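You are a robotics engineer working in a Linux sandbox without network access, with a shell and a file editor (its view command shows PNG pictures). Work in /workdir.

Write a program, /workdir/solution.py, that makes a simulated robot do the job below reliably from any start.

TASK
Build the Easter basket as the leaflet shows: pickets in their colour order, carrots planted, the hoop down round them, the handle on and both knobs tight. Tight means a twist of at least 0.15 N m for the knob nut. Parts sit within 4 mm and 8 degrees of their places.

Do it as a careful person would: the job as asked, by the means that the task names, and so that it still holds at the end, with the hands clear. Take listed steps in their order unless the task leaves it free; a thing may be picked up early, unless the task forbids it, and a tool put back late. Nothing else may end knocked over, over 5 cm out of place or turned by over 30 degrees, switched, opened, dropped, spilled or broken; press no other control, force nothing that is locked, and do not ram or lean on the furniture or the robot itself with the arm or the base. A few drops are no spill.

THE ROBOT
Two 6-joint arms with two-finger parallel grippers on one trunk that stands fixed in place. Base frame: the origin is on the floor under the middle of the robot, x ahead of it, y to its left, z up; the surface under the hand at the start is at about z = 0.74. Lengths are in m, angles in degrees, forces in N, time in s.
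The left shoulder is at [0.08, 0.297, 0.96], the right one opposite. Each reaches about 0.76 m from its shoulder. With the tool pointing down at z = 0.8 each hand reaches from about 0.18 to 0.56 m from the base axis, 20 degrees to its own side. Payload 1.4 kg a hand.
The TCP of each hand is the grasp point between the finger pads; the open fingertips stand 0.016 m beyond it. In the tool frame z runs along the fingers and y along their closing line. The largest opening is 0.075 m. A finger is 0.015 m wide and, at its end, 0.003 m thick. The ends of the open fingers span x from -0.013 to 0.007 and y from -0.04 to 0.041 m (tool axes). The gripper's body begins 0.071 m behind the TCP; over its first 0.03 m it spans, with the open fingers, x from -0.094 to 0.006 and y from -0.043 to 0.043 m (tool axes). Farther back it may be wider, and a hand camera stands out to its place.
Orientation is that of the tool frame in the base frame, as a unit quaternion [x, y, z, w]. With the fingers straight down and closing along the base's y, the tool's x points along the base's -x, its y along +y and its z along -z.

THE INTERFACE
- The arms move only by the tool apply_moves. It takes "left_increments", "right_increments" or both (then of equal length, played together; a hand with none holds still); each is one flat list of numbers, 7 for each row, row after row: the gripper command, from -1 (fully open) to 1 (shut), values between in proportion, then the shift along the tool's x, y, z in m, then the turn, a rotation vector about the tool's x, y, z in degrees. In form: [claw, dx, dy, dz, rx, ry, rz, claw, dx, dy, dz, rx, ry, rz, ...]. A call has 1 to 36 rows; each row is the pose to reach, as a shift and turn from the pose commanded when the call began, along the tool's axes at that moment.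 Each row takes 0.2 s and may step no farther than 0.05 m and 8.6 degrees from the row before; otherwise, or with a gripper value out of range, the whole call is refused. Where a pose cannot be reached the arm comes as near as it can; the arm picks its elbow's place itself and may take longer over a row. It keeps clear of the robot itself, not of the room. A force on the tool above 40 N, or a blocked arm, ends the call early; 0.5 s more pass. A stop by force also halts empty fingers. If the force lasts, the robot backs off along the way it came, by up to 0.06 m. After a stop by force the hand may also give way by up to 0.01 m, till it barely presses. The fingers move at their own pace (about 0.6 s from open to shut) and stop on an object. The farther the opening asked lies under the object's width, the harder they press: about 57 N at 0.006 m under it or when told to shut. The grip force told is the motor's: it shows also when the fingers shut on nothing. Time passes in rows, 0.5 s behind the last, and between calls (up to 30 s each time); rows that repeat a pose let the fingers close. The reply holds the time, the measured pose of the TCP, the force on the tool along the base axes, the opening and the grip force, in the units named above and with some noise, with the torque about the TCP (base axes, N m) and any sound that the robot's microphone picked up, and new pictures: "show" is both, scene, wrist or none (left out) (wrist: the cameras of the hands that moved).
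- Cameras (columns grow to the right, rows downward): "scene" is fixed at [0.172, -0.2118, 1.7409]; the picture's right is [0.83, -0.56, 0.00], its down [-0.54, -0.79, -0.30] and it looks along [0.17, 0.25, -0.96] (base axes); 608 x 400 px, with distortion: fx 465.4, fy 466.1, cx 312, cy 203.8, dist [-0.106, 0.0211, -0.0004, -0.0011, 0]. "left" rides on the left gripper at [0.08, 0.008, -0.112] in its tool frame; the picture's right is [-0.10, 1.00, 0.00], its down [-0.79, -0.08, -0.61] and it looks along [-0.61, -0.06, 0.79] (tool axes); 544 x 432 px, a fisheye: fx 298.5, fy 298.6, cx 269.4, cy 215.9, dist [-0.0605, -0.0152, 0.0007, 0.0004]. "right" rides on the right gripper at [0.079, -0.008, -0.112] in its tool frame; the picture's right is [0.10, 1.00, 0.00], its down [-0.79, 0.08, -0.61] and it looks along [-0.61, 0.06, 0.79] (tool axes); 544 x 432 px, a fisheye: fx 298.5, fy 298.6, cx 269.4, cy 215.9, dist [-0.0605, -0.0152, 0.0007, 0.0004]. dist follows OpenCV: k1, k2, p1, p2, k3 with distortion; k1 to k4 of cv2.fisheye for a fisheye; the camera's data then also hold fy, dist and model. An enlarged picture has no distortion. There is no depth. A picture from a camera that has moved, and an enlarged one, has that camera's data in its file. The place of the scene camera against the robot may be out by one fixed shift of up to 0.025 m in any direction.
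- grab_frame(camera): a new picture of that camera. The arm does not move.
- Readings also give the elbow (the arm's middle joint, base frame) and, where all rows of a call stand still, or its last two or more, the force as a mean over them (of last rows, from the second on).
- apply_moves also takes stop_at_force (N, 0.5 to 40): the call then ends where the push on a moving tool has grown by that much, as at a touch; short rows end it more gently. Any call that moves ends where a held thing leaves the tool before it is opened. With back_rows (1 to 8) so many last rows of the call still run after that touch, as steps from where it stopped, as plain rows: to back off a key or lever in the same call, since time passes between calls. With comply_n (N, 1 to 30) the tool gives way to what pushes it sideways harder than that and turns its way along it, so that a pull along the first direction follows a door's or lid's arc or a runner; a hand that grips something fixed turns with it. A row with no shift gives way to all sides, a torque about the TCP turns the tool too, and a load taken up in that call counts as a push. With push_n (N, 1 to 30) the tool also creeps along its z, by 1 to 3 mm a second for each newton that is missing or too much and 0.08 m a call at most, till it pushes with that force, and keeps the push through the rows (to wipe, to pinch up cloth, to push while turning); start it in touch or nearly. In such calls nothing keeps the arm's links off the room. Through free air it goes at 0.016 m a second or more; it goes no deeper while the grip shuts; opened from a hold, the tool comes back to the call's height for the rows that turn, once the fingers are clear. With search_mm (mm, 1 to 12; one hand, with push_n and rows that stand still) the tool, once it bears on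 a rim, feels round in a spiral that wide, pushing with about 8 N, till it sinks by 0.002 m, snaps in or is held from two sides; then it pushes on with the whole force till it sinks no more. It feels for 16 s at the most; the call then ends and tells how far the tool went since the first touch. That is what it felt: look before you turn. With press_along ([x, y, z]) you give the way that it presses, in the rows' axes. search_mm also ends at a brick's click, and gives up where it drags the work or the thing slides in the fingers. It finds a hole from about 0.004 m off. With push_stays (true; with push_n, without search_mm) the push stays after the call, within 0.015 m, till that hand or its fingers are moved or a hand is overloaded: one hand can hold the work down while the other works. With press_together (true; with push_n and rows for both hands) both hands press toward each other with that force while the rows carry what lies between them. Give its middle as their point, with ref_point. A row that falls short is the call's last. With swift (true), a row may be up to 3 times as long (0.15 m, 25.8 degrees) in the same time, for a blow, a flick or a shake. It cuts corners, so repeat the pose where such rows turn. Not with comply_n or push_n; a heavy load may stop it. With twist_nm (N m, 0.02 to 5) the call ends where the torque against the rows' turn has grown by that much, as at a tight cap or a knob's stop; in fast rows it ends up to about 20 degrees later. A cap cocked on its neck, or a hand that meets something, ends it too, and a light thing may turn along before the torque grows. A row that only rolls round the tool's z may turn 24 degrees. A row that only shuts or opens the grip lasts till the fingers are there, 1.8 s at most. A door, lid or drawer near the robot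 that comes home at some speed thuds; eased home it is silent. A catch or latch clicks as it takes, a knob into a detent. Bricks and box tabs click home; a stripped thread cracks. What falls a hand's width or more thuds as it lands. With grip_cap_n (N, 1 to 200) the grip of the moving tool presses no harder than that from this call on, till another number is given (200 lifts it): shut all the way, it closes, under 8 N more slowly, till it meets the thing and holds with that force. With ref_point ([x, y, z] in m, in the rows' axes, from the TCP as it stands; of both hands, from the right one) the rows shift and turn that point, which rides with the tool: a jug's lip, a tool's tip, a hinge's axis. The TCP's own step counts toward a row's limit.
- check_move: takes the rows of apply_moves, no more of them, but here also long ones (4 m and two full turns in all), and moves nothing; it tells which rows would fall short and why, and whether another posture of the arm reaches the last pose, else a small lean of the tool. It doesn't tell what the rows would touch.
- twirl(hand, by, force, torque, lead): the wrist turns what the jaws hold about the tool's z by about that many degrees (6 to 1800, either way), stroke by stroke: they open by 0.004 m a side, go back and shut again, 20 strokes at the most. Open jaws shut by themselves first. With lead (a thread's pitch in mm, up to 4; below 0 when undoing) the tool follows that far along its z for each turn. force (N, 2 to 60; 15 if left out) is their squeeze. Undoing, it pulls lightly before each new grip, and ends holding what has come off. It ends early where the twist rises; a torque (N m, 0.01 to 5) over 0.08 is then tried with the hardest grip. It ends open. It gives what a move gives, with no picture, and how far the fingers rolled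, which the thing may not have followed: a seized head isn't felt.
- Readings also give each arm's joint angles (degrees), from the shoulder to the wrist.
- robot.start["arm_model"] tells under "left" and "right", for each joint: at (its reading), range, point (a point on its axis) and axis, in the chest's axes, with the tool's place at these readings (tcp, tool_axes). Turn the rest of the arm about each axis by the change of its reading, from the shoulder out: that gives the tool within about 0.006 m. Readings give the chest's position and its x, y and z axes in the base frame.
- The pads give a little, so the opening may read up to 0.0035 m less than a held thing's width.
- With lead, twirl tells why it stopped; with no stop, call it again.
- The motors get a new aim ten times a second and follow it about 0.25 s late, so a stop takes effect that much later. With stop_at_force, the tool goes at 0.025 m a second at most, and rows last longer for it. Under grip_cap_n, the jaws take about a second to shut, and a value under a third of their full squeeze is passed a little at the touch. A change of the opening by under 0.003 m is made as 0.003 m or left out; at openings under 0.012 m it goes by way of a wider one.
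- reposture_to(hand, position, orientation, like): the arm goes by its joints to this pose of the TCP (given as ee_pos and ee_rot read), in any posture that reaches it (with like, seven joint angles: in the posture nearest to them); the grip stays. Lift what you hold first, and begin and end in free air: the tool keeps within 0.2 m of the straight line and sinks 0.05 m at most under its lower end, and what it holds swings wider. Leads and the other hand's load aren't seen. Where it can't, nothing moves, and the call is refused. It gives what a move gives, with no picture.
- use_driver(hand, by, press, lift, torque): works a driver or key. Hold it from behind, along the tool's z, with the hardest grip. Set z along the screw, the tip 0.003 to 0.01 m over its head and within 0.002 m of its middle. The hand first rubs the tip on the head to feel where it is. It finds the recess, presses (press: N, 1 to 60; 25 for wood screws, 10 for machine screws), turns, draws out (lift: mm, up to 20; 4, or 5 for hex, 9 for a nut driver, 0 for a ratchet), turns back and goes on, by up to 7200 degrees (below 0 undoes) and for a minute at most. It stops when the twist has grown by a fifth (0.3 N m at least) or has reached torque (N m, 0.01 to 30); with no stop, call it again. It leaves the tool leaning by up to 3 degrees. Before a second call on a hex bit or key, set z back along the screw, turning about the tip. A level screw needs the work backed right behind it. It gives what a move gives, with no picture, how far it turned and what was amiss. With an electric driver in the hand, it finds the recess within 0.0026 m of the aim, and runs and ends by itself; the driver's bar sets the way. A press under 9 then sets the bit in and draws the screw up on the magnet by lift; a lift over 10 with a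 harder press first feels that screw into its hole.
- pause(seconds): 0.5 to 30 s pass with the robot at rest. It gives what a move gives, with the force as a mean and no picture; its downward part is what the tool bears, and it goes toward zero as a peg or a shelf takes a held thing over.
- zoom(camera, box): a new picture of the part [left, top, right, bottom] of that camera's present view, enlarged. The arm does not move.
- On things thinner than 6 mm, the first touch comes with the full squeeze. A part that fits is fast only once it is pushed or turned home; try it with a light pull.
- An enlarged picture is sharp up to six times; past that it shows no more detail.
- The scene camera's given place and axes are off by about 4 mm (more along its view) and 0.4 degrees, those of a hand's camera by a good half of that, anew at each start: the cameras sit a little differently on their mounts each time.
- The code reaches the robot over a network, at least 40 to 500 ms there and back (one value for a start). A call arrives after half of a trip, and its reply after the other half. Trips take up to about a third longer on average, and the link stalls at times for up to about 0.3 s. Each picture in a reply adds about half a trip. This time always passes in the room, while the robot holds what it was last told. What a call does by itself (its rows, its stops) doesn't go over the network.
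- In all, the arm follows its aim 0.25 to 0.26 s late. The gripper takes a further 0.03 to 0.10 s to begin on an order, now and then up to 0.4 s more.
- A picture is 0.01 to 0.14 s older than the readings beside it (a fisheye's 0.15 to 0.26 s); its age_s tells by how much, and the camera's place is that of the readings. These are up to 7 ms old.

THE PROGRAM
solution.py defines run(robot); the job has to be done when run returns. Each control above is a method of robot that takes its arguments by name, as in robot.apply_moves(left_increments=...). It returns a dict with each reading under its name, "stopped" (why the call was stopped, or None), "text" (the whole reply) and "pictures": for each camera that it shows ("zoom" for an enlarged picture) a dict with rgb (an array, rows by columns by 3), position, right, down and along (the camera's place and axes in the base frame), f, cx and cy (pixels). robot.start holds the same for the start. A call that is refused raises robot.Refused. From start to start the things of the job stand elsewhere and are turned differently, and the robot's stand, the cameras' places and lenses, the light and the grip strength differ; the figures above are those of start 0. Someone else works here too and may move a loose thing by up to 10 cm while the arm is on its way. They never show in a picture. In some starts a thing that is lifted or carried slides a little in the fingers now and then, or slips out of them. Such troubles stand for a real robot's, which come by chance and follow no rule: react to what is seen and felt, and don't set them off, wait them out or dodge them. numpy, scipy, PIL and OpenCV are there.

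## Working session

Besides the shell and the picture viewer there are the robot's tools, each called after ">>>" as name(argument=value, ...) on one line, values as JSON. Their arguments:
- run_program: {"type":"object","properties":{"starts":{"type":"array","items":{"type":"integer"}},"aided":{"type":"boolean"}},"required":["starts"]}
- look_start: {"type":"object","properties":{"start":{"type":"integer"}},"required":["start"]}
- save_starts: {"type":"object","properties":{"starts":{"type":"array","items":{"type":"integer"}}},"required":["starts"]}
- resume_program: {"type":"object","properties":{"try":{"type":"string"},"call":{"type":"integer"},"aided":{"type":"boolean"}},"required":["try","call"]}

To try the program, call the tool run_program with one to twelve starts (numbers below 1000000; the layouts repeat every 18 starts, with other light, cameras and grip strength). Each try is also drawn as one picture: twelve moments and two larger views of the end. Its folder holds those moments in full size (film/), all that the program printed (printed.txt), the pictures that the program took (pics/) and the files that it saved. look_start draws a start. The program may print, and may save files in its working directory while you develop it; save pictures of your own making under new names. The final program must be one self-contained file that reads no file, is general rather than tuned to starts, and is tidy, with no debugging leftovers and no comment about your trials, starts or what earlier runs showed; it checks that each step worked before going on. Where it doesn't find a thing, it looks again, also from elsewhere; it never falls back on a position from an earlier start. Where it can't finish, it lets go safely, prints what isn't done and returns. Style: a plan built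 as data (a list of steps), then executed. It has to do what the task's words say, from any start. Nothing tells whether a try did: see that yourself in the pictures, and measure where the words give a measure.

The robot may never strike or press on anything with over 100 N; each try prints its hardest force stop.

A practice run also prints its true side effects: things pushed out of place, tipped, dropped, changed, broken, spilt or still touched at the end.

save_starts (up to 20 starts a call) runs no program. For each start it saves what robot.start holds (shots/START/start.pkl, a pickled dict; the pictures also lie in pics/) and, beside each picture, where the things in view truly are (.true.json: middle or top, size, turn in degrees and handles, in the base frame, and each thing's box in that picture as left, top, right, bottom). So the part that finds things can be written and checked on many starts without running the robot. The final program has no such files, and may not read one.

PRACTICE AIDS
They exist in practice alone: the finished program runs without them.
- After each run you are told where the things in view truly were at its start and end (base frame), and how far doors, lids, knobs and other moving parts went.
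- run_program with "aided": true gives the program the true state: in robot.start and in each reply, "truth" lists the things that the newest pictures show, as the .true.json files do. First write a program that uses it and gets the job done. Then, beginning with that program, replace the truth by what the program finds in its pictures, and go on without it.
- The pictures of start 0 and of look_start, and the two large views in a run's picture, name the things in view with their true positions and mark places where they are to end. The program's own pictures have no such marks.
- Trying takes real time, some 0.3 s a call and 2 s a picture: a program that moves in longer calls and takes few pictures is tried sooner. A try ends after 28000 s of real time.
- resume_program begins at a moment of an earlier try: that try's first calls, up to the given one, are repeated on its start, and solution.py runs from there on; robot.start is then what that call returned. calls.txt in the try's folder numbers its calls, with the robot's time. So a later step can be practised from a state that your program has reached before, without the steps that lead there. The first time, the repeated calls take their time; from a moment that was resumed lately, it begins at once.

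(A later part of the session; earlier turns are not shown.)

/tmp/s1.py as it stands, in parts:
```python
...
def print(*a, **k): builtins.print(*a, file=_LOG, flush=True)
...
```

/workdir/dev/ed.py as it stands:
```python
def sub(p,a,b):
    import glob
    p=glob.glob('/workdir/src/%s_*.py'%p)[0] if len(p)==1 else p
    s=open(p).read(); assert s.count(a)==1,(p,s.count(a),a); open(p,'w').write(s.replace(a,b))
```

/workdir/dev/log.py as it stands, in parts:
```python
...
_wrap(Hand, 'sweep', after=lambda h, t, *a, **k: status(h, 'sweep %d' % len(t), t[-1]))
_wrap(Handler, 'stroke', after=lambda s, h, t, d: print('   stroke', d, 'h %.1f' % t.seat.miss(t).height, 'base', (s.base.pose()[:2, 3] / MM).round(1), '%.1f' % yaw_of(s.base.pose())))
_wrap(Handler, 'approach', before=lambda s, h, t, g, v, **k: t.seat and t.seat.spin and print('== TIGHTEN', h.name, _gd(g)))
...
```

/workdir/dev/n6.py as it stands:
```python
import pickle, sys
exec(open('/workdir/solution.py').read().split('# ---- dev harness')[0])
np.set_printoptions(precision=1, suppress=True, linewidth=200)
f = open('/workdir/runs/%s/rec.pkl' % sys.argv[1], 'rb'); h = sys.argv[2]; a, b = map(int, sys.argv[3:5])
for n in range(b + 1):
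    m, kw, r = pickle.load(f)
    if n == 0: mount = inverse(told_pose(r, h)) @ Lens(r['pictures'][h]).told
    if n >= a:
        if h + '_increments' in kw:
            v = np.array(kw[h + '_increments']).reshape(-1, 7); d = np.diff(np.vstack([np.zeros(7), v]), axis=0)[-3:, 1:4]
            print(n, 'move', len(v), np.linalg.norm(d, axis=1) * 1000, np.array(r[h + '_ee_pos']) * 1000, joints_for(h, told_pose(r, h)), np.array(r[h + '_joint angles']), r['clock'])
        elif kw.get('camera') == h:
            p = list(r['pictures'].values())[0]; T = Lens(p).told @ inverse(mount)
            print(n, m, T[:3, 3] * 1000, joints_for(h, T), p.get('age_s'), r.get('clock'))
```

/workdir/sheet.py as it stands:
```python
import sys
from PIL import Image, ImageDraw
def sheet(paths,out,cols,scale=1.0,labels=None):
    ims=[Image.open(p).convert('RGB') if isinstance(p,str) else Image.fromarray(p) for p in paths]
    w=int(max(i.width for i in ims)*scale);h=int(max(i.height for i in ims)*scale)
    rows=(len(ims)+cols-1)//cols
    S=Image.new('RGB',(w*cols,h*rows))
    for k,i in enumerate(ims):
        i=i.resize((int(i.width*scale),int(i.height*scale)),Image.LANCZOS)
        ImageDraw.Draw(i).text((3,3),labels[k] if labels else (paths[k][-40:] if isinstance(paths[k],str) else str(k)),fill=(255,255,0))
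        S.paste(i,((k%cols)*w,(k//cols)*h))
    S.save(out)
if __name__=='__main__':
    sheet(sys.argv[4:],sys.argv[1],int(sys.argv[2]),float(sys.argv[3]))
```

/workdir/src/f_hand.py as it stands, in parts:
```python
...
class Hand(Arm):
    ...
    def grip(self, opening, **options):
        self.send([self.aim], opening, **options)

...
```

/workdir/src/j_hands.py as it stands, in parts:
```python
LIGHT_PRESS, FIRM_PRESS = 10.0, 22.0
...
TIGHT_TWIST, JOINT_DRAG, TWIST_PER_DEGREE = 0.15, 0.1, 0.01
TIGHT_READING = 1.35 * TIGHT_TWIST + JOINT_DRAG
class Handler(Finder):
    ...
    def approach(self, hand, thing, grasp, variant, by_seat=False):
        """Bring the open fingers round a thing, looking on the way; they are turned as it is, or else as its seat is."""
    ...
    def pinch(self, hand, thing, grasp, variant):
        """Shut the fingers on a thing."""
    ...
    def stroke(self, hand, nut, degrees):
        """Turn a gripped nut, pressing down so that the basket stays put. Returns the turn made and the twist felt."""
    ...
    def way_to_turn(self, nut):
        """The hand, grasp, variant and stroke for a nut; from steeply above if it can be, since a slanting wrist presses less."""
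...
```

```bash
cd /workdir && grep -n "knob nut\|stroke\|sweep\|TIGHTEN\|tight" runs/076_start2079/log.txt | grep -v " see " | cut -c1-230 | sed -n 1,90p
```

```text
1493:== TAKE right knob nut tilt 20 [ 0.398 -0.241  0.739]
1508:== LOWER right knob nut base [ 0.481 -0.063  0.884]
1528:[613] t1137 r sweep 13 err [-1.6  0.2 -3.2 -0.3  0.6 -0.3] F [-2.1 -2.7  7. ] M [ 0.08 -0.15  0.09] w 25.7 50.4
1529:   stroke 75 h 5.8 base [479.8  14.5] 90.8
1532:== TIGHTEN right tilt 25
1544:[624] t1157 r sweep 22 err [-0.6  0.7 -3.3  0.5  0.4 -0.2] F [-4.  -3.   8.4] M [ 0.15 -0.2   0.01] w 25.7 50.1
1545:   stroke 135 h 5.2 base [479.2  15.1] 90.6
1548:[628] t1162 r sweep 10 err [-0.5  0.4 -1.4 -0.2 -0.  -0.1] F [-5.6 -0.9 -1.5] M [-0.03 -0.08 -0.03] w 40.6 0.2
1552:[632] t1170 r sweep 22 err [-0.7 -0.1 -4.5  0.3  0.3 -0.2] F [-1.6 -1.8  7.6] M [-0.03  0.12  0.01] w 25.7 50.4
1553:   stroke 135 h 4.6 base [479.4  14.9] 90.6
1556:[636] t1176 r sweep 10 err [ 1.1 -0.1  0.  -0.2 -0.1 -0.1] F [-4.8 -1.6 -1. ] M [-0.04 -0.04 -0.03] w 40.6 0.0
1560:[640] t1184 r sweep 22 err [-0.6 -0.3 -5.   0.6  0.2 -0.3] F [-3.8 -3.3  6.6] M [ 0.01 -0.02  0.05] w 25.7 50.1
1561:   stroke 135 h 4.2 base [479.   14.8] 90.4
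1564:[644] t1189 r sweep 10 err [ 0.5  1.4 -1.6 -0.1 -0.1 -0. ] F [-4.1 -1.8 -1.1] M [-0.01 -0.01 -0.02] w 41.0 0.1
1568:[648] t1197 r sweep 22 err [-0.7 -1.7 -4.3  0.7  0.3 -0.4] F [-2.7 -3.8  8.4] M [ 0.09 -0.02  0.07] w 25.7 50.0
1569:   stroke 135 h 3.7 base [479.   14.6] 90.4
1572:[652] t1203 r sweep 10 err [-1.1  0.9 -0.7 -0.1  0.1 -0.1] F [-4.4 -1.4 -1. ] M [ 0.01 -0.05 -0.03] w 40.6 0.0
1576:[656] t1211 r sweep 22 err [-1.2 -1.  -5.2  1.1  0.7 -0.3] F [-4.3 -4.1  7. ] M [ 0.28 -0.26  0.05] w 25.7 50.3
1577:   stroke 135 h 3.3 base [477.7  13.5] 89.8
1580:[660] t1216 r sweep 10 err [-0.9 -0.7 -1.7 -0.1  0.3 -0.1] F [-3.8 -2.3 -1.5] M [ 0.   -0.07  0.  ] w 40.6 0.1
1583:[663] t1223 r sweep 22 err [-0.3 -0.5 -3.4  0.5  0.4 -0.4] F [-1.2 -1.4 10.1] M [0.04 0.04 0.03] w 25.7 50.2
1584:   stroke 135 h 3.0 base [477.9  13. ] 89.9
1587:[667] t1228 r sweep 10 err [ 0.7  0.7 -0.6 -0.4  0.   0.1] F [-5.  -1.6 -1.6] M [-0.05 -0.01  0.02] w 40.6 0.1
1591:[671] t1236 r sweep 22 err [-1.3 -0.4 -4.1  0.5  0.4 -0.5] F [-3.4 -2.8  8.2] M [ 0.06 -0.07  0.03] w 25.7 50.3
1592:   stroke 135 h 2.5 base [477.6  12.7] 89.7
1595:[675] t1242 r sweep 10 err [ 0.3  0.5 -0.3 -0.3  0.2 -0.1] F [-5.1 -2.6 -1.4] M [-0.03 -0.04 -0.04] w 41.0 0.0
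1599:[679] t1250 r sweep 22 err [-1.1 -0.5 -5.2  0.9  0.4 -0.5] F [-2.  -3.4  8.2] M [ 0.1  -0.03  0.04] w 25.7 51.0
1600:   stroke 135 h 2.2 base [477.8  12.7] 89.8
1603:[683] t1255 r sweep 10 err [ 0.5 -0.3  0.3 -0.   0.1 -0.2] F [-4.3 -2.3 -1.9] M [-0.01 -0.06 -0.01] w 40.6 0.0
1607:[687] t1263 r sweep 22 err [-2.3 -0.1 -5.1  0.8  0.3 -0.4] F [-2.4 -3.5  8.5] M [0.09 0.01 0.07] w 25.7 50.4
1608:   stroke 135 h 2.0 base [477.9  12.4] 89.8
1611:[691] t1268 r sweep 10 err [ 0.5 -0.1 -0.2 -0.3  0.2 -0.1] F [-4.9 -0.8 -1.6] M [-0.06 -0.05 -0.03] w 41.0 0.1
1614:[694] t1275 r sweep 22 err [-1.1 -0.6 -3.5  0.6  0.5 -0.8] F [-4.3 -4.8  8.4] M [ 0.2  -0.21  0.09] w 25.7 49.9
1615:   stroke 135 h 1.6 base [477.9  12.2] 89.8
1618:[698] t1280 r sweep 10 err [ 0.3  0.4 -0.6 -0.3  0.1 -0.1] F [-5.  -1.9 -1.8] M [ 0.02 -0.06 -0.03] w 40.6 0.1
1622:[702] t1286 r sweep 10 err [-0.8 -0.1 -2.9  0.   0.6 -0.9] F [3.8 1.6 8.3] M [0.   0.   0.07] w 25.7 49.9
1623:[703] t1288 r sweep 5 err [-4.3 -1.6 -8.5 -0.1  2.2 -0.9] F [ 0.1 -0.8 20.8] M [ 0.04 -0.01  0.1 ] w 25.7 50.2
1624:[704] t1289 r sweep 5 err [-4.  -1.2 -7.7 -0.   1.9 -3.2] F [-0.1 -1.4 20.9] M [-0.05  0.3   0.41] w 25.7 50.1
1625:   stroke 135 h 1.4 base [477.9  12.3] 89.8
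1626:A knob nut is tight: the wrist reads 0.41 N m.
1629:FITTED ('knob nut', array([-0.1, -0.1,  1.4,  0.2,  0. ]))
1631:== TAKE left knob nut tilt 20 [ 0.28  -0.183  0.74 ]
1646:== LOWER left knob nut base [0.478 0.088 0.884]
1665:[731] t1341 l sweep 13 err [ 1.   0.8 -1.8  0.1  0.4  0. ] F [-4.6  2.4  8.2] M [-0.02 -0.26  0.04] w 25.7 49.7
1666:   stroke 75 h 5.8 base [472.   10.7] 85.9
1669:== TIGHTEN left tilt 15
1681:[742] t1363 l sweep 22 err [ 0.2 -0.6 -2.8  0.5  0.2  0.1] F [-5.3  0.8  8.4] M [-0.05 -0.26  0.06] w 25.7 49.8
1682:   stroke 135 h 5.7 base [472.7  11.1] 85.4
1685:[746] t1368 l sweep 10 err [-0.5 -0.5  0.2 -0.1 -0.1  0.2] F [1.3 0.7 1.1] M [-0.06  0.03 -0.04] w 40.6 0.0
1688:[749] t1375 l sweep 22 err [ 0.1 -0.3 -2.2  0.3  0.  -0.1] F [-4.4  0.4  8.2] M [ 0.01 -0.07  0.07] w 25.7 49.5
1689:   stroke 135 h 5.1 base [472.7  11. ] 85.4
1692:[753] t1380 l sweep 10 err [ 1.   0.2 -0.3  0.3  0.   0.1] F [-5.1  3.2 -1.9] M [-0.05 -0.03 -0.03] w 40.6 0.0
1696:[757] t1388 l sweep 22 err [ 0.   0.1 -2.9  0.3  0.2  0. ] F [-4.3  1.3  8. ] M [-0.03 -0.21  0.03] w 25.7 50.5
1697:   stroke 135 h 4.6 base [472.6  11.1] 85.5
1700:[761] t1393 l sweep 10 err [ 0.5 -0.5 -1.3 -0.   0.1 -0.1] F [ 0.4 -0.3  0.1] M [-0.02 -0.01 -0.01] w 40.6 0.1
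1704:[765] t1401 l sweep 22 err [-0.3 -1.3 -2.5  0.1  0.4  0. ] F [-4.3  1.   7.6] M [-0.01 -0.26  0.01] w 25.7 49.8
1705:   stroke 135 h 4.2 base [472.7  11.3] 85.4
1708:[769] t1406 l sweep 10 err [ 0.8 -0.3 -1.7  0.  -0.   0.2] F [-3.4  2.9 -0.4] M [ 0.02 -0.02 -0.06] w 40.6 0.1
1712:[773] t1414 l sweep 22 err [ 0.2  0.3 -3.2  0.7  0.5  0. ] F [-4.9  1.5  7. ] M [-0.04 -0.3   0.  ] w 25.7 49.7
1713:   stroke 135 h 3.8 base [472.5  11.5] 85.6
1716:[777] t1419 l sweep 10 err [ 0.2 -1.3  0.2 -0.   0.1  0. ] F [-6.6  3.6 -2.6] M [-0.04 -0.02 -0.06] w 40.6 0.1
1720:[781] t1427 l sweep 22 err [-0.2 -0.8 -2.6  0.3  0.3 -0.1] F [-2.4  0.8  9.1] M [ 0.01 -0.18  0.07] w 25.7 50.4
1721:   stroke 135 h 3.4 base [472.2  12.8] 85.8
1724:[785] t1433 l sweep 10 err [ 0.1 -0.3 -1.9  0.2 -0.   0.1] F [-2.2  1.6 -0.5] M [-0.01 -0.02 -0.02] w 40.6 0.0
1728:[789] t1440 l sweep 22 err [-0.  -0.5 -2.3  0.4  0.5 -0.1] F [-3.4 -0.6  8.9] M [ 0.   -0.22  0.08] w 25.7 49.8
1729:   stroke 135 h 3.0 base [472.  13.] 85.8
1732:[793] t1446 l sweep 10 err [ 1.1 -0.6 -0.3 -0.1 -0.2 -0.1] F [ 3.4 -1.1  0.6] M [-0.01  0.09 -0.05] w 40.6 0.0
1736:[797] t1454 l sweep 22 err [-0.2 -0.7 -3.9  0.3  0.2 -0.1] F [-4.8  0.6  8.2] M [ 0.02 -0.14  0.02] w 25.7 49.8
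1737:   stroke 135 h 2.6 base [472.1  12.5] 85.8
1740:[801] t1459 l sweep 10 err [ 1.4 -0.8 -0.7  0.1  0.   0.1] F [-2.9  2.2 -1.4] M [-0.05 -0.01 -0.01] w 40.6 0.0
1744:[805] t1466 l sweep 22 err [-0.4 -0.7 -2.4  0.3  0.2 -0.2] F [-6.2  1.7  7. ] M [-0.07 -0.25 -0.01] w 25.7 49.9
1745:   stroke 135 h 2.3 base [471.9  13.4] 85.9
1748:[809] t1472 l sweep 10 err [ 0.9 -0.1 -0.2  0.  -0.1  0.1] F [-4.   2.8 -0.2] M [-0.01 -0.02 -0.06] w 40.6 0.0
1751:[812] t1479 l sweep 22 err [-0.3 -0.3 -1.8  0.1  0.4 -0.2] F [-3.   1.9  9.2] M [ 0.02 -0.06  0.01] w 25.4 49.7
1752:   stroke 135 h 2.0 base [472.   13.3] 85.9
1755:[816] t1484 l sweep 10 err [ 0.7 -0.8  0.6 -0.  -0.1 -0.1] F [-7.5  4.6 -2.3] M [-0.04 -0.07 -0.06] w 41.3 0.1
1759:[820] t1492 l sweep 22 err [-0.1 -0.6 -2.4  0.3  0.6 -0.1] F [-3.4  0.   9.6] M [ 0.1  -0.05  0.02] w 25.7 50.3
1760:   stroke 135 h 1.8 base [472.   13.3] 85.9
1763:[824] t1498 l sweep 10 err [-0.3 -0.6 -1.7 -0.1 -0.2 -0.1] F [-3.8  2.1 -2.1] M [-0.04 -0.01 -0.02] w 41.0 0.1
1766:[827] t1502 l sweep 9 err [-0.8 -0.3 -2.1 -0.1  0.1 -0.1] F [ 3.2 -1.   9. ] M [-0.01  0.05  0.06] w 25.7 50.1
1767:[828] t1504 l sweep 5 err [-1.7  0.9 -5.  -0.2  0.3 -0.2] F [-0.8 -0.1 17.1] M [-0.15 -0.09  0.04] w 25.7 49.7
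1768:[829] t1506 l sweep 5 err [-0.9  0.9 -4.9  0.2  1.1 -0.1] F [-1.7 -0.4 20. ] M [ 0.02 -0.09  0.01] w 25.4 49.9
1769:[830] t1507 l sweep 5 err [-1.   0.5 -5.   0.3  0.9 -0.2] F [-2.5  0.4 20.6] M [-0.04 -0.07  0.05] w 25.4 50.0
1770:[831] t1509 l sweep 5 err [-0.6  0.5 -5.2  0.5  0.9 -0.3] F [-2.   0.8 21.2] M [ 0.01 -0.03  0.03] w 25.4 49.9
1771:[832] t1510 l sweep 4 err [-0.6  0.5 -5.2  0.6  0.7 -0.4] F [-1.  -1.  20.5] M [0.08 0.07 0.08] w 25.4 50.4
1772:   stroke 135 h 1.2 base [471.7  13.5] 86.0
1775:[836] t1516 l sweep 10 err [ 0.6 -0.3 -0.6  0.1  0.1 -0.1] F [-3.7  2.3 -1.9] M [-0.01  0.   -0.02] w 41.3 0.1
1778:[839] t1520 l sweep 5 err [-1.5  0.8 -5.1 -0.5  0.2 -0.2] F [ 1.  -0.9 18.5] M [-0.08 -0.08  0.05] w 25.7 50.5
1779:[840] t1522 l sweep 5 err [-1.9  0.7 -5.  -0.6  0.5 -0.1] F [ 0.4 -1.1 18.1] M [-0.03 -0.06  0.04] w 25.7 49.5
1780:[841] t1523 l sweep 5 err [-1.8  1.  -5.2 -0.4  0.5 -0.2] F [ 0.4 -1.5 18.3] M [-0.06  0.01  0.04] w 25.7 50.0
```

```bash
cd /workdir && sed -n 1605,1632p runs/076_start2079/log.txt | cut -c1-200; ls runs/076_start2079/ov | awk -F. '$1>=690 && $1<=712' | tr '\n' ' '; ls runs/076_start2079/pics | grep -E "^(69|70|71)" | tr '\n' ' '; grep -n "PITCH\|STUD_TOP\|NUT" src/b_parts.py | head -20; python3 dev/n6.py 076_start2079 right 694 707
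```

```text
[685] t1256 r glide z166.5 err [ 1.5 -0.6 -0.6  0.4  0.2  0.1] F [6.2 3.1 0.5] M [ 0.02 -0.01  0.04] w 40.6 0.2
[686] t1257 r grip 0  F [ 4.9  2.3 -0.9] M [ 0.   -0.05  0.03] w 25.7 49.6
[687] t1263 r sweep 22 err [-2.3 -0.1 -5.1  0.8  0.3 -0.4] F [-2.4 -3.5  8.5] M [0.09 0.01 0.07] w 25.7 50.4
   stroke 135 h 2.0 base [477.9  12.4] 89.8
[689] t1265 r grip 41  F [ 0.2  0.1 -0.6] M [0.02 0.   0.03] w 41.0 0.2
   [690] see r knob nut share 0.96/0.96 n 73 moved [-0.1 -0.2  0.3  0.  -0.1 -2.5]
[691] t1268 r sweep 10 err [ 0.5 -0.1 -0.2 -0.3  0.2 -0.1] F [-4.9 -0.8 -1.6] M [-0.06 -0.05 -0.03] w 41.0 0.1
   [692] see r knob nut share 1.00/1.00 n 71 moved [-0.2  0.3 -0.3  0.   0.1 -0.9]
[693] t1270 r grip 0  F [-3.3 -1.7 -0.1] M [-0.01 -0.13 -0.05] w 25.7 49.8
[694] t1275 r sweep 22 err [-1.1 -0.6 -3.5  0.6  0.5 -0.8] F [-4.3 -4.8  8.4] M [ 0.2  -0.21  0.09] w 25.7 49.9
   stroke 135 h 1.6 base [477.9  12.2] 89.8
[696] t1277 r grip 41  F [2.4 1.6 0.8] M [-0.02  0.1  -0.01] w 40.6 0.0
   [697] see r knob nut share 0.97/0.97 n 72 moved [ 0.2 -0.5  0.4  0.  -0.1 -2.1]
[698] t1280 r sweep 10 err [ 0.3  0.4 -0.6 -0.3  0.1 -0.1] F [-5.  -1.9 -1.8] M [ 0.02 -0.06 -0.03] w 40.6 0.1
   [699] see r knob nut share 1.00/1.00 n 71 moved [-0.3  0.8 -0.3 -0.   0.1 -0.7]
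[700] t1282 r glide z165.8 err [ 0.2 -1.1 -3.4 -0.2  0.4  0.3] F [8.2 3.2 0.3] M [-0.03  0.05 -0.01] w 40.6 0.0
[701] t1283 r grip 0  F [ 2.9  1.3 -0.5] M [0.04 0.04 0.01] w 25.7 50.5
[702] t1286 r sweep 10 err [-0.8 -0.1 -2.9  0.   0.6 -0.9] F [3.8 1.6 8.3] M [0.   0.   0.07] w 25.7 49.9
[703] t1288 r sweep 5 err [-4.3 -1.6 -8.5 -0.1  2.2 -0.9] F [ 0.1 -0.8 20.8] M [ 0.04 -0.01  0.1 ] w 25.7 50.2
[704] t1289 r sweep 5 err [-4.  -1.2 -7.7 -0.   1.9 -3.2] F [-0.1 -1.4 20.9] M [-0.05  0.3   0.41] w 25.7 50.1
   stroke 135 h 1.4 base [477.9  12.3] 89.8
A knob nut is tight: the wrist reads 0.41 N m.
[706] t1292 r grip 41  F [-1.4 -2.2  2.4] M [-0.12 -0.01  0.07] w 40.6 0.0
[707] t1294 r glide z193.2 err [ 0.8 -1.  -0.5  0.4 -0.2 -0.2] F [ 0.8 -0.9 -1.7] M [0.04 0.02 0.  ] w 40.6 0.1
FITTED ('knob nut', array([-0.1, -0.1,  1.4,  0.2,  0. ]))
CHECKPOINT 707 fitted 14 real 1690
== TAKE left knob nut tilt 20 [ 0.28  -0.183  0.74 ]
[708] t1299 r travel [ 0.25 -0.45  1.  ] err [ 0.8 -0.7 -0.2  0.4 -0.2 -0.3] F [ 1.9 -0.6  0.7] M [-0.09 -0.04 -0.05] w 40.6 0.0
690.jpg 692.jpg 697.jpg 699.jpg 711.jpg 695_zoom.json 695_zoom.png 697_zoom.json 697_zoom.png 703_zoom.json 703_zoom.png 705_zoom.json 705_zoom.png 712_zoom.json 712_zoom.png 714_zoom.json 714_zoom.png 719_zoom.json 719_zoom.png 6:POST_X, SHOULDER, POST_TOP, STUD_TOP = 78.0, 64.0, 135.0, 152.0
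8:PICKET_LENGTH, HANDLE_FOOT, PITCH = 91.0, 8.0, 1.0
29:                   Solid("brass", lathe(((2.9, POST_TOP), (2.9, STUD_TOP - 1.5), (1.8, STUD_TOP)), x))]
694 move 23 [2.7 0.  0. ] [484.1 -44.  906.3] [ 34.1  47.9  53.2  70.4 -23.2 -77.8] [ 34.1  47.8   0.   53.3  70.3 113.2  77.7] 1274.9
695 move 1 [46.3] [486.  -43.5 909.7] [ 34.1  48.2  52.   71.1 -23.5 -78. ] [ 34.1  48.2   0.   52.   71.  113.4  77.9] 1275.9
696 move 1 [0.] [485.  -44.6 906.6] [ 34.1  48.   53.   70.5 -23.5 -77.9] [ 34.1  48.1   0.   52.8  70.6 113.5  77.9] 1277.0
697 zoom [484.3 -44.4 906.4] [ 34.2  48.1  52.9  70.7 -23.5 -78. ] 0.251 None
698 move 10 [1.4 1.4 0. ] [488.8 -54.  909.7] [26.3 43.2 61.3 60.9 23.4 61. ] [ 26.3  43.2   0.   61.4  60.8  66.6 -60.9] 1280.2
699 zoom [489.  -53.7 910. ] [26.3 43.1 61.4 60.7 23.5 60.9] 0.236 None
700 move 1 [13.1] [486.8 -53.9 906.5] [26.6 43.  62.4 60.1 22.9 60.5] [ 26.6  42.9   0.   62.3  60.1  67.2 -60.4] 1281.6
701 move 1 [0.] [487.  -54.1 906.2] [26.6 42.9 62.5 60.  22.8 60.5] [ 26.6  43.    0.   62.4  60.1  67.2 -60.5] 1282.7
702 move 11 [1.1 0.  0. ] [481.7 -50.4 905.2] [29.8 34.4 78.4 39.8  3.7  5.4] [29.8 34.3  0.  78.6 39.7 86.3 -5.3] 1285.7
703 move 6 [1.5 0.  0. ] [477.4 -49.9 898.7] [ 31.1  35.5  77.4  41.8  -4.4 -14.4] [31.2 35.6  0.  77.4 41.8 94.4 14.3] 1287.6
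704 move 5 [3. 0. 0.] [477.6 -47.2 899.2] [ 32.6  37.5  73.8  46.4 -12.1 -32.3] [ 32.6  37.5   0.   73.7  46.5 102.1  32.4] 1289.4
705 move 3 [45.3 45.3 16.8] [481.3 -46.4 906.1] [ 32.5  37.1  73.   46.6 -12.3 -32.1] [ 32.5  37.1   0.   73.   46.5 102.3  32. ] 1290.7
706 move 1 [0.] [481.  -52.7 906.5] [ 32.4  37.   73.   47.3 -13.6 -31.6] [ 32.4  37.    0.   73.   47.3 103.6  31.5] 1291.8
707 move 8 [4.3 4.3 4.4] [467.3 -50.9 938. ] [ 33.7  34.   70.7  53.  -14.4 -32.6] [ 33.6  33.9   0.   70.8  52.9 104.4  32.5] 1294.1
```

View /workdir/runs/076_start2079/film.png

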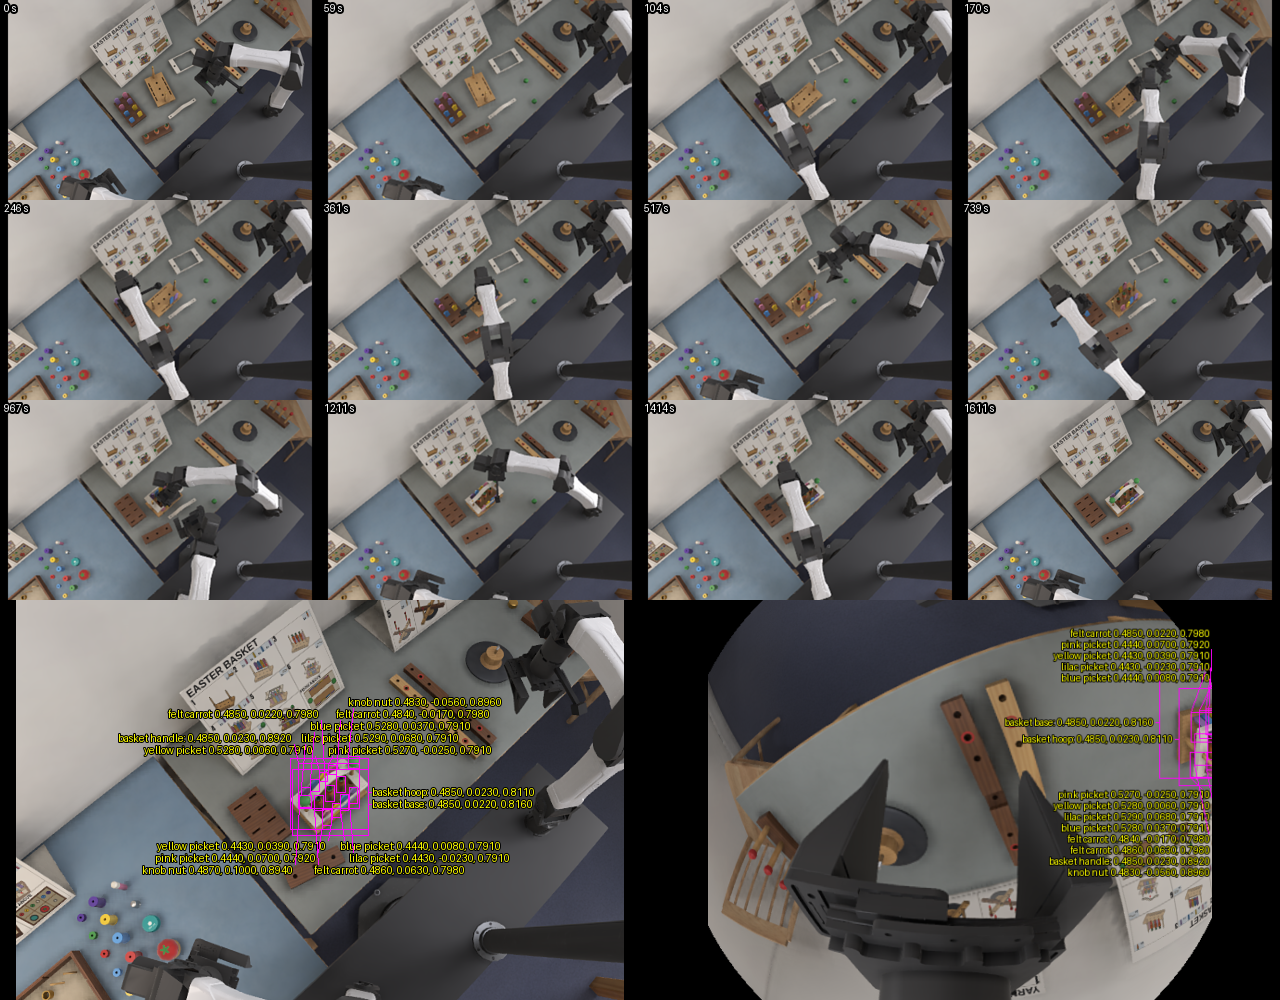

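```bash
cd /workdir && cat dev/tw.py; for r in 0{60..75}; do ls -d runs/${r}_* >/dev/null 2>&1 && python3 dev/tw.py $r 2>/dev/null; done | cut -c1-130
```

```text
import re,sys,glob
for d in sorted(sum((glob.glob(f'/workdir/runs/{a}*') for a in sys.argv[1:]),[])):
    cur=None; out=[]
    for l in open(d+'/log.txt'):
        if l.startswith('== TIGHTEN'): cur=[]; out.append((l.split()[2][0]+l.split()[4],cur))
        elif l.startswith(('== LOWER','== TAKE','== LOCATE')): cur=None
        elif cur is not None:
            m=re.search(r'sweep \d+ err \[(.*?)\] F \[(.*?)\] M \[(.*?)\] w (\S+)',l)
            if m and float(m[4])<30: e=[float(x) for x in m[1].split()]; cur.append('%.0f%s'%(100*float(m[3].split()[2]),'!'*(max(map(abs,e[:2]))>3))); F=m[2].split()[2]
            m=re.search(r'stroke \d+ h (\S+) base .*\] (\S+)',l)
            if m: cur.append('|%s|'%m[2])
    for t,c in out: print(d[-4:],t,'F',F,' '.join(c[-13:]))
1030 r5 F 9.4 9 6 8 7 |91.3| 8 5 9 7 22 23 38 |93.2|
1030 r5 F 9.4 6 |76.8| 6 9 7 4 8 |75.4| 19 26! 26! 45! |74.9|
1031 r10 F 9.1 6 8 2 |82.4| 6 7 8 6 10 |81.2| 22 40 |82.1|
1035 r20 F 6.9 -2 3 6 1 5 6 |132.2| 2 6 7 23 47 |133.3|
1035 r5 F 6.9 8! 6! 3! 7! |121.5| 1 8 5 6 12 28 44 |122.1|
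1039 l20 F 8.4 |-95.4| 1 6 8 5 7 5 |-95.6| 5 5 8 33 |-96.2|
1039 l5 F 8.4 4 6 5 9 9 |-92.1| 7 7 6 5 13 34 |-91.3|
1043 r5 F 7.2 8 9 6 5 |91.9| 10 6 2 5 14 27! 33! |91.8|
1043 l5 F 7.2 6 5 5 6 |79.5| 3 3 5 4 19 31 33! |81.2|
2018 r5 F 9.4 |-179.8| 8 4 9 7 13 23! 29! 20! 31! |-179.7| 33 |-177.8|
2019 r5 F 8.3 5 8 3 4 4 |-135.4| 8 3 9 20 32 33 |-135.4|
2019 r5 F 8.3 2 |-146.7| 5 9 4 10 9 16! 25! 30! |-146.6| 35 |-144.3|
2021 r5 F 8.5 6 5 9 4 |89.7| 5 3 5 1 11 29 43 |89.6|
2021 l5 F 8.5 4 |82.4| 4 5 9 8 17 6! 21! 21! |82.4| 40 |83.9|
2024 r5 F 7.5 4 9 7 6 6 |90.3| 6 7 8 10 19 37 |90.4|
2024 r5 F 7.5 4 5 10 7 3 |90.7| 2 6 5 8 13 33 |91.1|
2029 r5 F 8. 8 9 6 0 |-59.6| 9 6 6 7 11 22 38 |-59.6|
2029 l5 F 8. 5 7 |-62.9| 7 4 6 10 17 30 28 22 39 |-63.0|
2019 r5 F 18.7 2 4 6 |-146.7| 9 5 6 7 5 8 26 31 |-146.6|
2034 l30 F 19.4 5! 5! 8! 4 4 |74.6| 2! 10! 8! 26! 28! 37! |74.4|
2034 l5 F 19.4 9 8 4 |74.6| 5 2 8 3 3 11 23 33 |74.6|
2036 r50 F 19.2 1 |120.2| 2 |120.2| 2 |120.1| 5 |120.0| 5 |120.2| 1 |120.2| 6
2036 r50 F 19.2 5!
2036 r50 F 19.2 7! 5! -2! |120.2| 2!
2036 r50 F 19.2 5!
2036 r50 F 19.2 5!
2036 r50 F 19.2 5!
2036 r50 F 19.2 5!
2036 r50 F 19.2 3!
2039 r5 F 19.5 3 4 |-104.9| 3 7 6 4 3 9 23 21 35 |-104.8|
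2039 l35 F 19.5 9! 9! 5! 5! 2! 4! |-106.9| 5 9! 11! 23 33 |-107.0|
2040 r5 F 19.4 4 6 3 4 |-90.2| 7 5 6 7 |-90.1| 27 32 |-90.0|
2040 r5 F 19.4 8 5 8 |-93.8| 6 6 6 4 6 11 22 40 |-93.8|
2041 r20 F 18.8 7 4 5 4 3 |-104.2| 6 9 12 20 25 31 |-104.1|
2041 l5 F 18.8 8 7 6 |-105.6| 3 4 6 10 4 12 29 36 |-105.4|
2044 r5 F 18.6 4 5 2 6 |89.4| 1 7 6 5 5 17 37 |89.5|
2044 r35 F 18.6 |88.7| 8! 8! 11! 17! 13! 14! 16 9 |88.7| 28! 32! |88.6|
2043 r10 F 20.3 4! 6! 6! |100.4| 5 1 3 5 7 11 24 34 |100.2|
2043 r25 F 20.3 8! 9! 8! 8! 8! 7! |100.3| 4! 8! 9! 17! 38! |100.4|
2046 r5 F 19.9 4 7 0 5 |105.9| 6 9 5 6 4 11 32 |106.0|
2046 r5 F 19.9 |102.9| 6 5 7 9 10 10 8 12 11 |102.8| 51 |102.6|
2048 r5 F 19.8 7 6 7 |-105.9| 3 4 9 6 5 11 27 42 |-106.0|
2048 r5 F 19.8 4 8 |-107.3| 3 4 7 3 4 10 26 26 33 |-107.3|
2049 r5 F 19.2 8 6 2 |134.3| 8 2 8 8 8 16 25 32 |134.5|
2049 l5 F 19.2 4 6 5 |139.1| 7 3 4 5 7 14 26 33 |139.2|
2054 r5 F 18. 10 4 8 |120.5| 6 7 8 9 13 14 |120.8| 32 |121.0|
2054 l5 F 18. 3 1 5 |121.2| 6 6 5 1 4 15 26 33 |121.3|
2053 r5 F 19.5 7 7 4 |102.8| 5 4 6 13 7 12 28 32 |102.7|
2053 l5 F 19.5 5 5 2 3 |101.8| 9 5 5 2 8 12 31 |101.9|
2055 r5 F 16.8 5 2 |-134.8| 8 4 8 9 7 5 17 24 51 |-134.8|
2055 r5 F 16.8 11 9 7 |-148.3| 1 6 6 9 6 16 28 36 |-148.6|
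2056 r5 F 17.7 8 7 |89.7| 5 4 6 5 9 11 28 29 34 |89.5|
2056 r5 F 17.7 7 5 7 |86.6| 5 5 6 8 9 9 25 31 |86.9|
2068 r5 F 21.6 2 1 9 |-134.8| 9 10 8 9 7 16 30 37 |-134.7|
2068 r25 F 21.6 10 9! 5 3 4 1 |-137.7| 6 3! 4 15 35 |-137.7|
2069 r5 F 19.3 9 4 6 |88.9| 6 2 6 5 6 16 26 33 |88.9|
2069 l5 F 19.3 3 3 0 |82.5| 3 7 7 2 10 21 |82.6| 39 |82.7|
```

```bash
cd /workdir && python3 sheet.py v/a.png 4 1.5 runs/076_start2079/pics/695_zoom.png runs/076_start2079/pics/697_zoom.png runs/076_start2079/pics/703_zoom.png runs/076_start2079/pics/705_zoom.png; sed -n 1,110p src/b_parts.py
```

```text
# ---------------------------------------------------------------- the kit (mm)

PLATE, HOLE_DEPTH = 18.0, 12.0
POST_X, SHOULDER, POST_TOP, STUD_TOP = 78.0, 64.0, 135.0, 152.0
ROW_Y, SLOT_X, HOLE_X = 43.0, (-46.5, -15.5, 15.5, 46.5), (-40.0, 0.0, 40.0)
PICKET_LENGTH, HANDLE_FOOT, PITCH = 91.0, 8.0, 1.0
SMALL = 0.12
COLOURS = ("pink", "yellow", "blue", "lilac")
DOWN = pose(np.diag([-1.0, 1.0, -1.0]))
BALL = unit(block((-1, 0, 1), (-1, 0, 1), (-1, 0, 1)))


def at_mm(x=0.0, y=0.0, z=0.0):
    return shift(x * MM, y * MM, z * MM)


RACK_SLOTS = [at_mm(x, y, 6) @ about("z", 90) for x in (-66, -22, 22, 66) for y in (-26, 26)]
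RACK_HOLES = [at_mm(x, 0, 6) for x in (-56, 0, 56)]


def base_shape():
    plate = Solid("wood", block((-92, 92), (-54, 54), (0, PLATE)))
    solids = [plate]
    for x in (-POST_X, POST_X):
        solids += [Solid("wood", lathe(((8.5, PLATE), (8.5, SHOULDER)), x)),
                   Solid("wood", lathe(((5.15, SHOULDER), (5.15, POST_TOP - 0.4)), x)),
                   Solid("brass", lathe(((2.9, POST_TOP), (2.9, STUD_TOP - 1.5), (1.8, STUD_TOP)), x))]
    holes = [(plate, rectangle(x, y, PLATE, 25.8, 5.7)) for x in SLOT_X for y in (-ROW_Y, ROW_Y)]
    return Shape(solids, holes + [(plate, ring(6, PLATE, x, n=16)) for x in HOLE_X])


def picket_shape(colour):
    outline = ((-12.5, 0), (12.5, 0), (12.5, 77.3), (0, PICKET_LENGTH), (-12.5, 77.3))
    return Shape([Solid(colour, extruded(outline, -2.5, 2.5))], spacing=1.5 * MM, glossy=True)


def hoop_shape():
    ends = [Solid("white", block((s * 64.2, s * 92), (-47, 47), (0, 14))) for s in (-1, 1)]
    rails = [Solid("white", block((-92, 92), (s * 47, s * 51.5), (0, 14))) for s in (-1, 1)]
    return Shape(ends + rails, [(end, ring(5.9, 14, s * POST_X)) for end, s in zip(ends, (-1, 1))])


def handle_shape():
    ends = [Solid("white", block((s * 64, s * 92), (-9, 9), (0, HANDLE_FOOT))) for s in (-1, 1)]
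    xs = np.linspace(-64, 64, 17)
    zs = 26 * np.cos(xs / 64 * np.pi / 2) ** 2
    arch = [Solid("white", extruded(((a, c), (b, d), (a, c + HANDLE_FOOT), (b, d + HANDLE_FOOT)), -9, 9))
            for a, b, c, d in zip(xs, xs[1:], zs, zs[1:])]
    return Shape(ends + arch, [(end, ring(3.65, HANDLE_FOOT, s * POST_X)) for end, s in zip(ends, (-1, 1))])


def nut_shape():
    profile = ((9.3, 0), (13.5, 4.6), (13.5, 15.7), (9.75, 21), (4, 23))
    return Shape([Solid("green", lathe(profile, n=32))], spacing=1.5 * MM)


@functools.lru_cache(maxsize=None)
def carrot_shape(opening=None):
    """The felt carrot; fingers at that opening (mm) flatten it along its y."""
    flat = (1, np.clip((opening + 1.7) / 24, 0.4, 1) if opening else 1, 1)
    root = Solid("carrot", lathe(((4.85, 12), (7.35, 26), (9.2, 38), (11.5, 63), (11.5, 74.3), (8.6, 80.5))) * flat)
    peg = Solid("carrot", lathe(((4.85, 0), (4.85, 12))) * flat)
    leaves = Solid("green", lathe(((4.2, 80.5), (10.5, 95), (10.5, 103)), n=10) * flat)
    shape = Shape([root, peg, leaves], [(root, ring(4.7, 80.5) * flat)], spacing=2 * MM, give=(0.7 if opening else 0.25) * MM)
    shape.exposed &= shape.paint == "carrot"
    return shape


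def rack_shape(length, width):
    return Shape([Solid("rack", block((-length / 2, length / 2), (-width / 2, width / 2), (0, 18.7)))])


def trunk_shape():
    """The robot's own body with a margin round it, in the base frame."""
    shoulders = [lathe(((70, 885), (70, 1070)), 60, y, n=12) for y in (-300, 300)]
    solids = [block((120, 171), (-480, 480), (782, 876)), lathe(((60, 885), (60, 1200)), n=8), *shoulders]
    return Shape([Solid("trunk", corners) for corners in solids], spacing=1.0, grain=11 * MM)


def backdrop_shape():
    """The room that the leaning leaflet may take up behind the kit."""
    return Shape([Solid("leaflet", extruded(((0, 0), (150, 260), (152, 259), (2, 0)), -450, 450))], spacing=1.0, grain=14 * MM)


@functools.lru_cache(maxsize=None)
def hand_shape(opening):
    """The fingers at an opening in mm, the gripper's body, the wrist and the camera, in tool axes."""
    knee, waist, root = ((-21, -4, 0, 5), (6, -10.5, 0, 7.5)), (-48, -28, 2.7, 14), (-48, -60, 4, 24)
    pieces = (((-3, 16, 0, 2.8), (6, 16, 0, 2.8), *knee),
              (*knee, waist, root, (6, -50, 3, 24), (6, -60, 4, 24)),
              (waist, root, (-72, -42, 3, 20), (-96, -47, 4, 24), (-96, -60, 4, 24)))
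    corners = [np.array([(x, side * (opening / 2 + y), z) for x, z, *ys in piece for y in ys])
               for side in (-1, 1) for piece in pieces]
    wide = max(opening / 2 + 24, 37)
    corners += [block((-96, 6), (-wide, wide), (-71, -60)), block((-94, 6), (-43, 43), (-101, -71)),
                lathe(((38, -205), (38, -101)), -44, n=8), block((-10, 70), (-12, 12), (-140, -112)),
                block((68, 104), (-24, 24), (-140, -114))]
    shape = Shape([Solid("finger", c) for c in corners], spacing=2.5 * MM, grain=9 * MM)
    shape.exposed &= (shape.point[:, 2] > -36 * MM) & (shape.point[:, 0] > -45 * MM)
    return shape


@functools.lru_cache(maxsize=None)
def berth_shape(opening):
    """The hand with a margin round it."""
    solids = [(solid.corners[:, None] / MM + 42 * BALL).reshape(-1, 3) for solid in hand_shape(opening).solids]
    return Shape([Solid("finger", corners) for corners in solids], spacing=1.0, grain=14 * MM)
```

```bash
cd /workdir && cat > /tmp/e5.py <<'EOF'
import sys
sys.path.insert(0,'dev')
from ed import sub
sub('j', '''    def stroke(self, hand, nut, degrees):
''', '''    def stroke(self, hand, nut, degrees, press=FIRM_PRESS):
''')
sub('j', '''press=LIGHT_PRESS if free >= step else FIRM_PRESS)''', '''press=LIGHT_PRESS if free >= step else press)''')
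sub('j', '''        """Screw a nut down stroke by stroke, till it resists with the twist that is asked for."""
        hand, grasp, variant, spin = self.way_to_turn(nut)
        try:
            self.approach(hand, nut, grasp, variant)
            for _ in range(int(9 * 360 / spin)):
                self.pinch(hand, nut, grasp, variant)
                done, twist = self.stroke(hand, nut, spin)
                if twist >= TIGHT_READING:
                    print(f"A knob nut is tight: the wrist reads {twist:.2f} N m.")
                    return
''', '''        """Screw a nut down stroke by stroke, till it resists with the twist that is asked for.

        A finger that meets the handle feels the same, so the nut must resist once more at the start of a new grip.
        """
        (hand, grasp, variant, spin), twist = self.way_to_turn(nut), 0.0
        try:
            self.approach(hand, nut, grasp, variant)
            for _ in range(int(11 * 360 / spin)):
                self.pinch(hand, nut, grasp, variant)
                proving = twist >= TIGHT_READING
                done, twist = self.stroke(hand, nut, 18, LIGHT_PRESS) if proving else self.stroke(hand, nut, spin)
                if proving and twist >= TIGHT_TWIST + JOINT_DRAG:
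                    print(f"A knob nut is tight: the wrist reads {twist:.2f} N m.")
                    return
''')
EOF
python3 /tmp/e5.py; sed -i "s/_wrap(Handler, 'stroke', after=lambda s, h, t, d: /_wrap(Handler, 'stroke', after=lambda s, h, t, d, *a: /" dev/log.py; grep -n "'stroke'" dev/log.py | cut -c1-80; for r in 2081 2086 2076 2079 2072 2074; do echo $r; awk '/== LOWER/{if(n)print "  ",l,n; l=$0; n=0} /BLOCKED/{n++} END{if(n)print "  ",l,n}' runs/076_start$r/log.txt; done
```

```text
24:_wrap(Handler, 'stroke', after=lambda s, h, t, d, *a: print('   stroke', d, '
2081
   == LOWER left lilac picket base [ 0.468 -0.003  0.746] 1
   == LOWER left blue picket base [ 0.44  -0.019  0.747] 2
   == LOWER left pink picket base [ 0.386 -0.05   0.747] 1
   == LOWER left pink picket base [0.414 0.062 0.747] 20
   == LOWER left pink picket base [0.415 0.061 0.747] 20
   == LOWER left pink picket base [0.414 0.061 0.747] 20
   == LOWER left pink picket picket rack [0.452 0.183 0.746] 1
   == LOWER left pink picket base [0.414 0.063 0.747] 1
   == LOWER left lilac picket base [0.334 0.014 0.747] 1
2086
   == LOWER left blue picket base [ 0.373 -0.189  0.747] 1
   == LOWER left yellow picket base [ 0.381 -0.16   0.747] 4
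   == LOWER left lilac picket base [ 0.373 -0.168  0.746] 6
   == LOWER left yellow picket base [ 0.404 -0.115  0.747] 20
   == LOWER left pink picket picket rack [0.513 0.182 0.746] 1
   == LOWER left pink picket base [ 0.418 -0.088  0.747] 1
   == LOWER right handle base [ 0.442 -0.185  0.876] 2
2076
   == LOWER left lilac picket base [ 0.445 -0.054  0.747] 12
   == LOWER left blue picket base [ 0.445 -0.022  0.747] 6
   == LOWER left yellow picket base [0.444 0.008 0.747] 1
   == LOWER left pink picket base [0.524 0.054 0.746] 3
   == LOWER left yellow picket base [0.496 0.04  0.746] 1
   == LOWER left blue picket base [0.469 0.025 0.746] 3
   == LOWER left lilac picket picket rack [0.448 0.204 0.746] 1
   == LOWER left lilac picket base [0.443 0.008 0.747] 3
2079
   == LOWER left lilac picket base [ 0.438 -0.03   0.746] 12
   == LOWER left blue picket base [ 0.438 -0.001  0.747] 2
   == LOWER left pink picket base [ 0.523 -0.031  0.747] 1
   == LOWER left yellow picket base [ 0.522 -0.     0.747] 2
   == LOWER left blue picket base [0.521 0.03  0.747] 4
   == LOWER left lilac picket picket rack [0.498 0.171 0.746] 2
   == LOWER left lilac picket base [0.522 0.061 0.747] 2
   == LOWER right hoop base [0.478 0.014 0.805] 2
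   == LOWER left handle base [0.478 0.015 0.876] 3
2072
   == LOWER left lilac picket base [ 0.386 -0.135  0.747] 1
   == LOWER left yellow picket base [ 0.374 -0.078  0.747] 1
   == LOWER right carrot base [ 0.429 -0.127  0.747] 1
   == LOWER left pink picket base [ 0.412 -0.098  0.746] 3
   == LOWER left blue picket base [ 0.395 -0.038  0.747] 1
2074
   == LOWER left lilac picket base [0.451 0.061 0.746] 2
   == LOWER left lilac picket picket rack [0.471 0.299 0.747] 1
```

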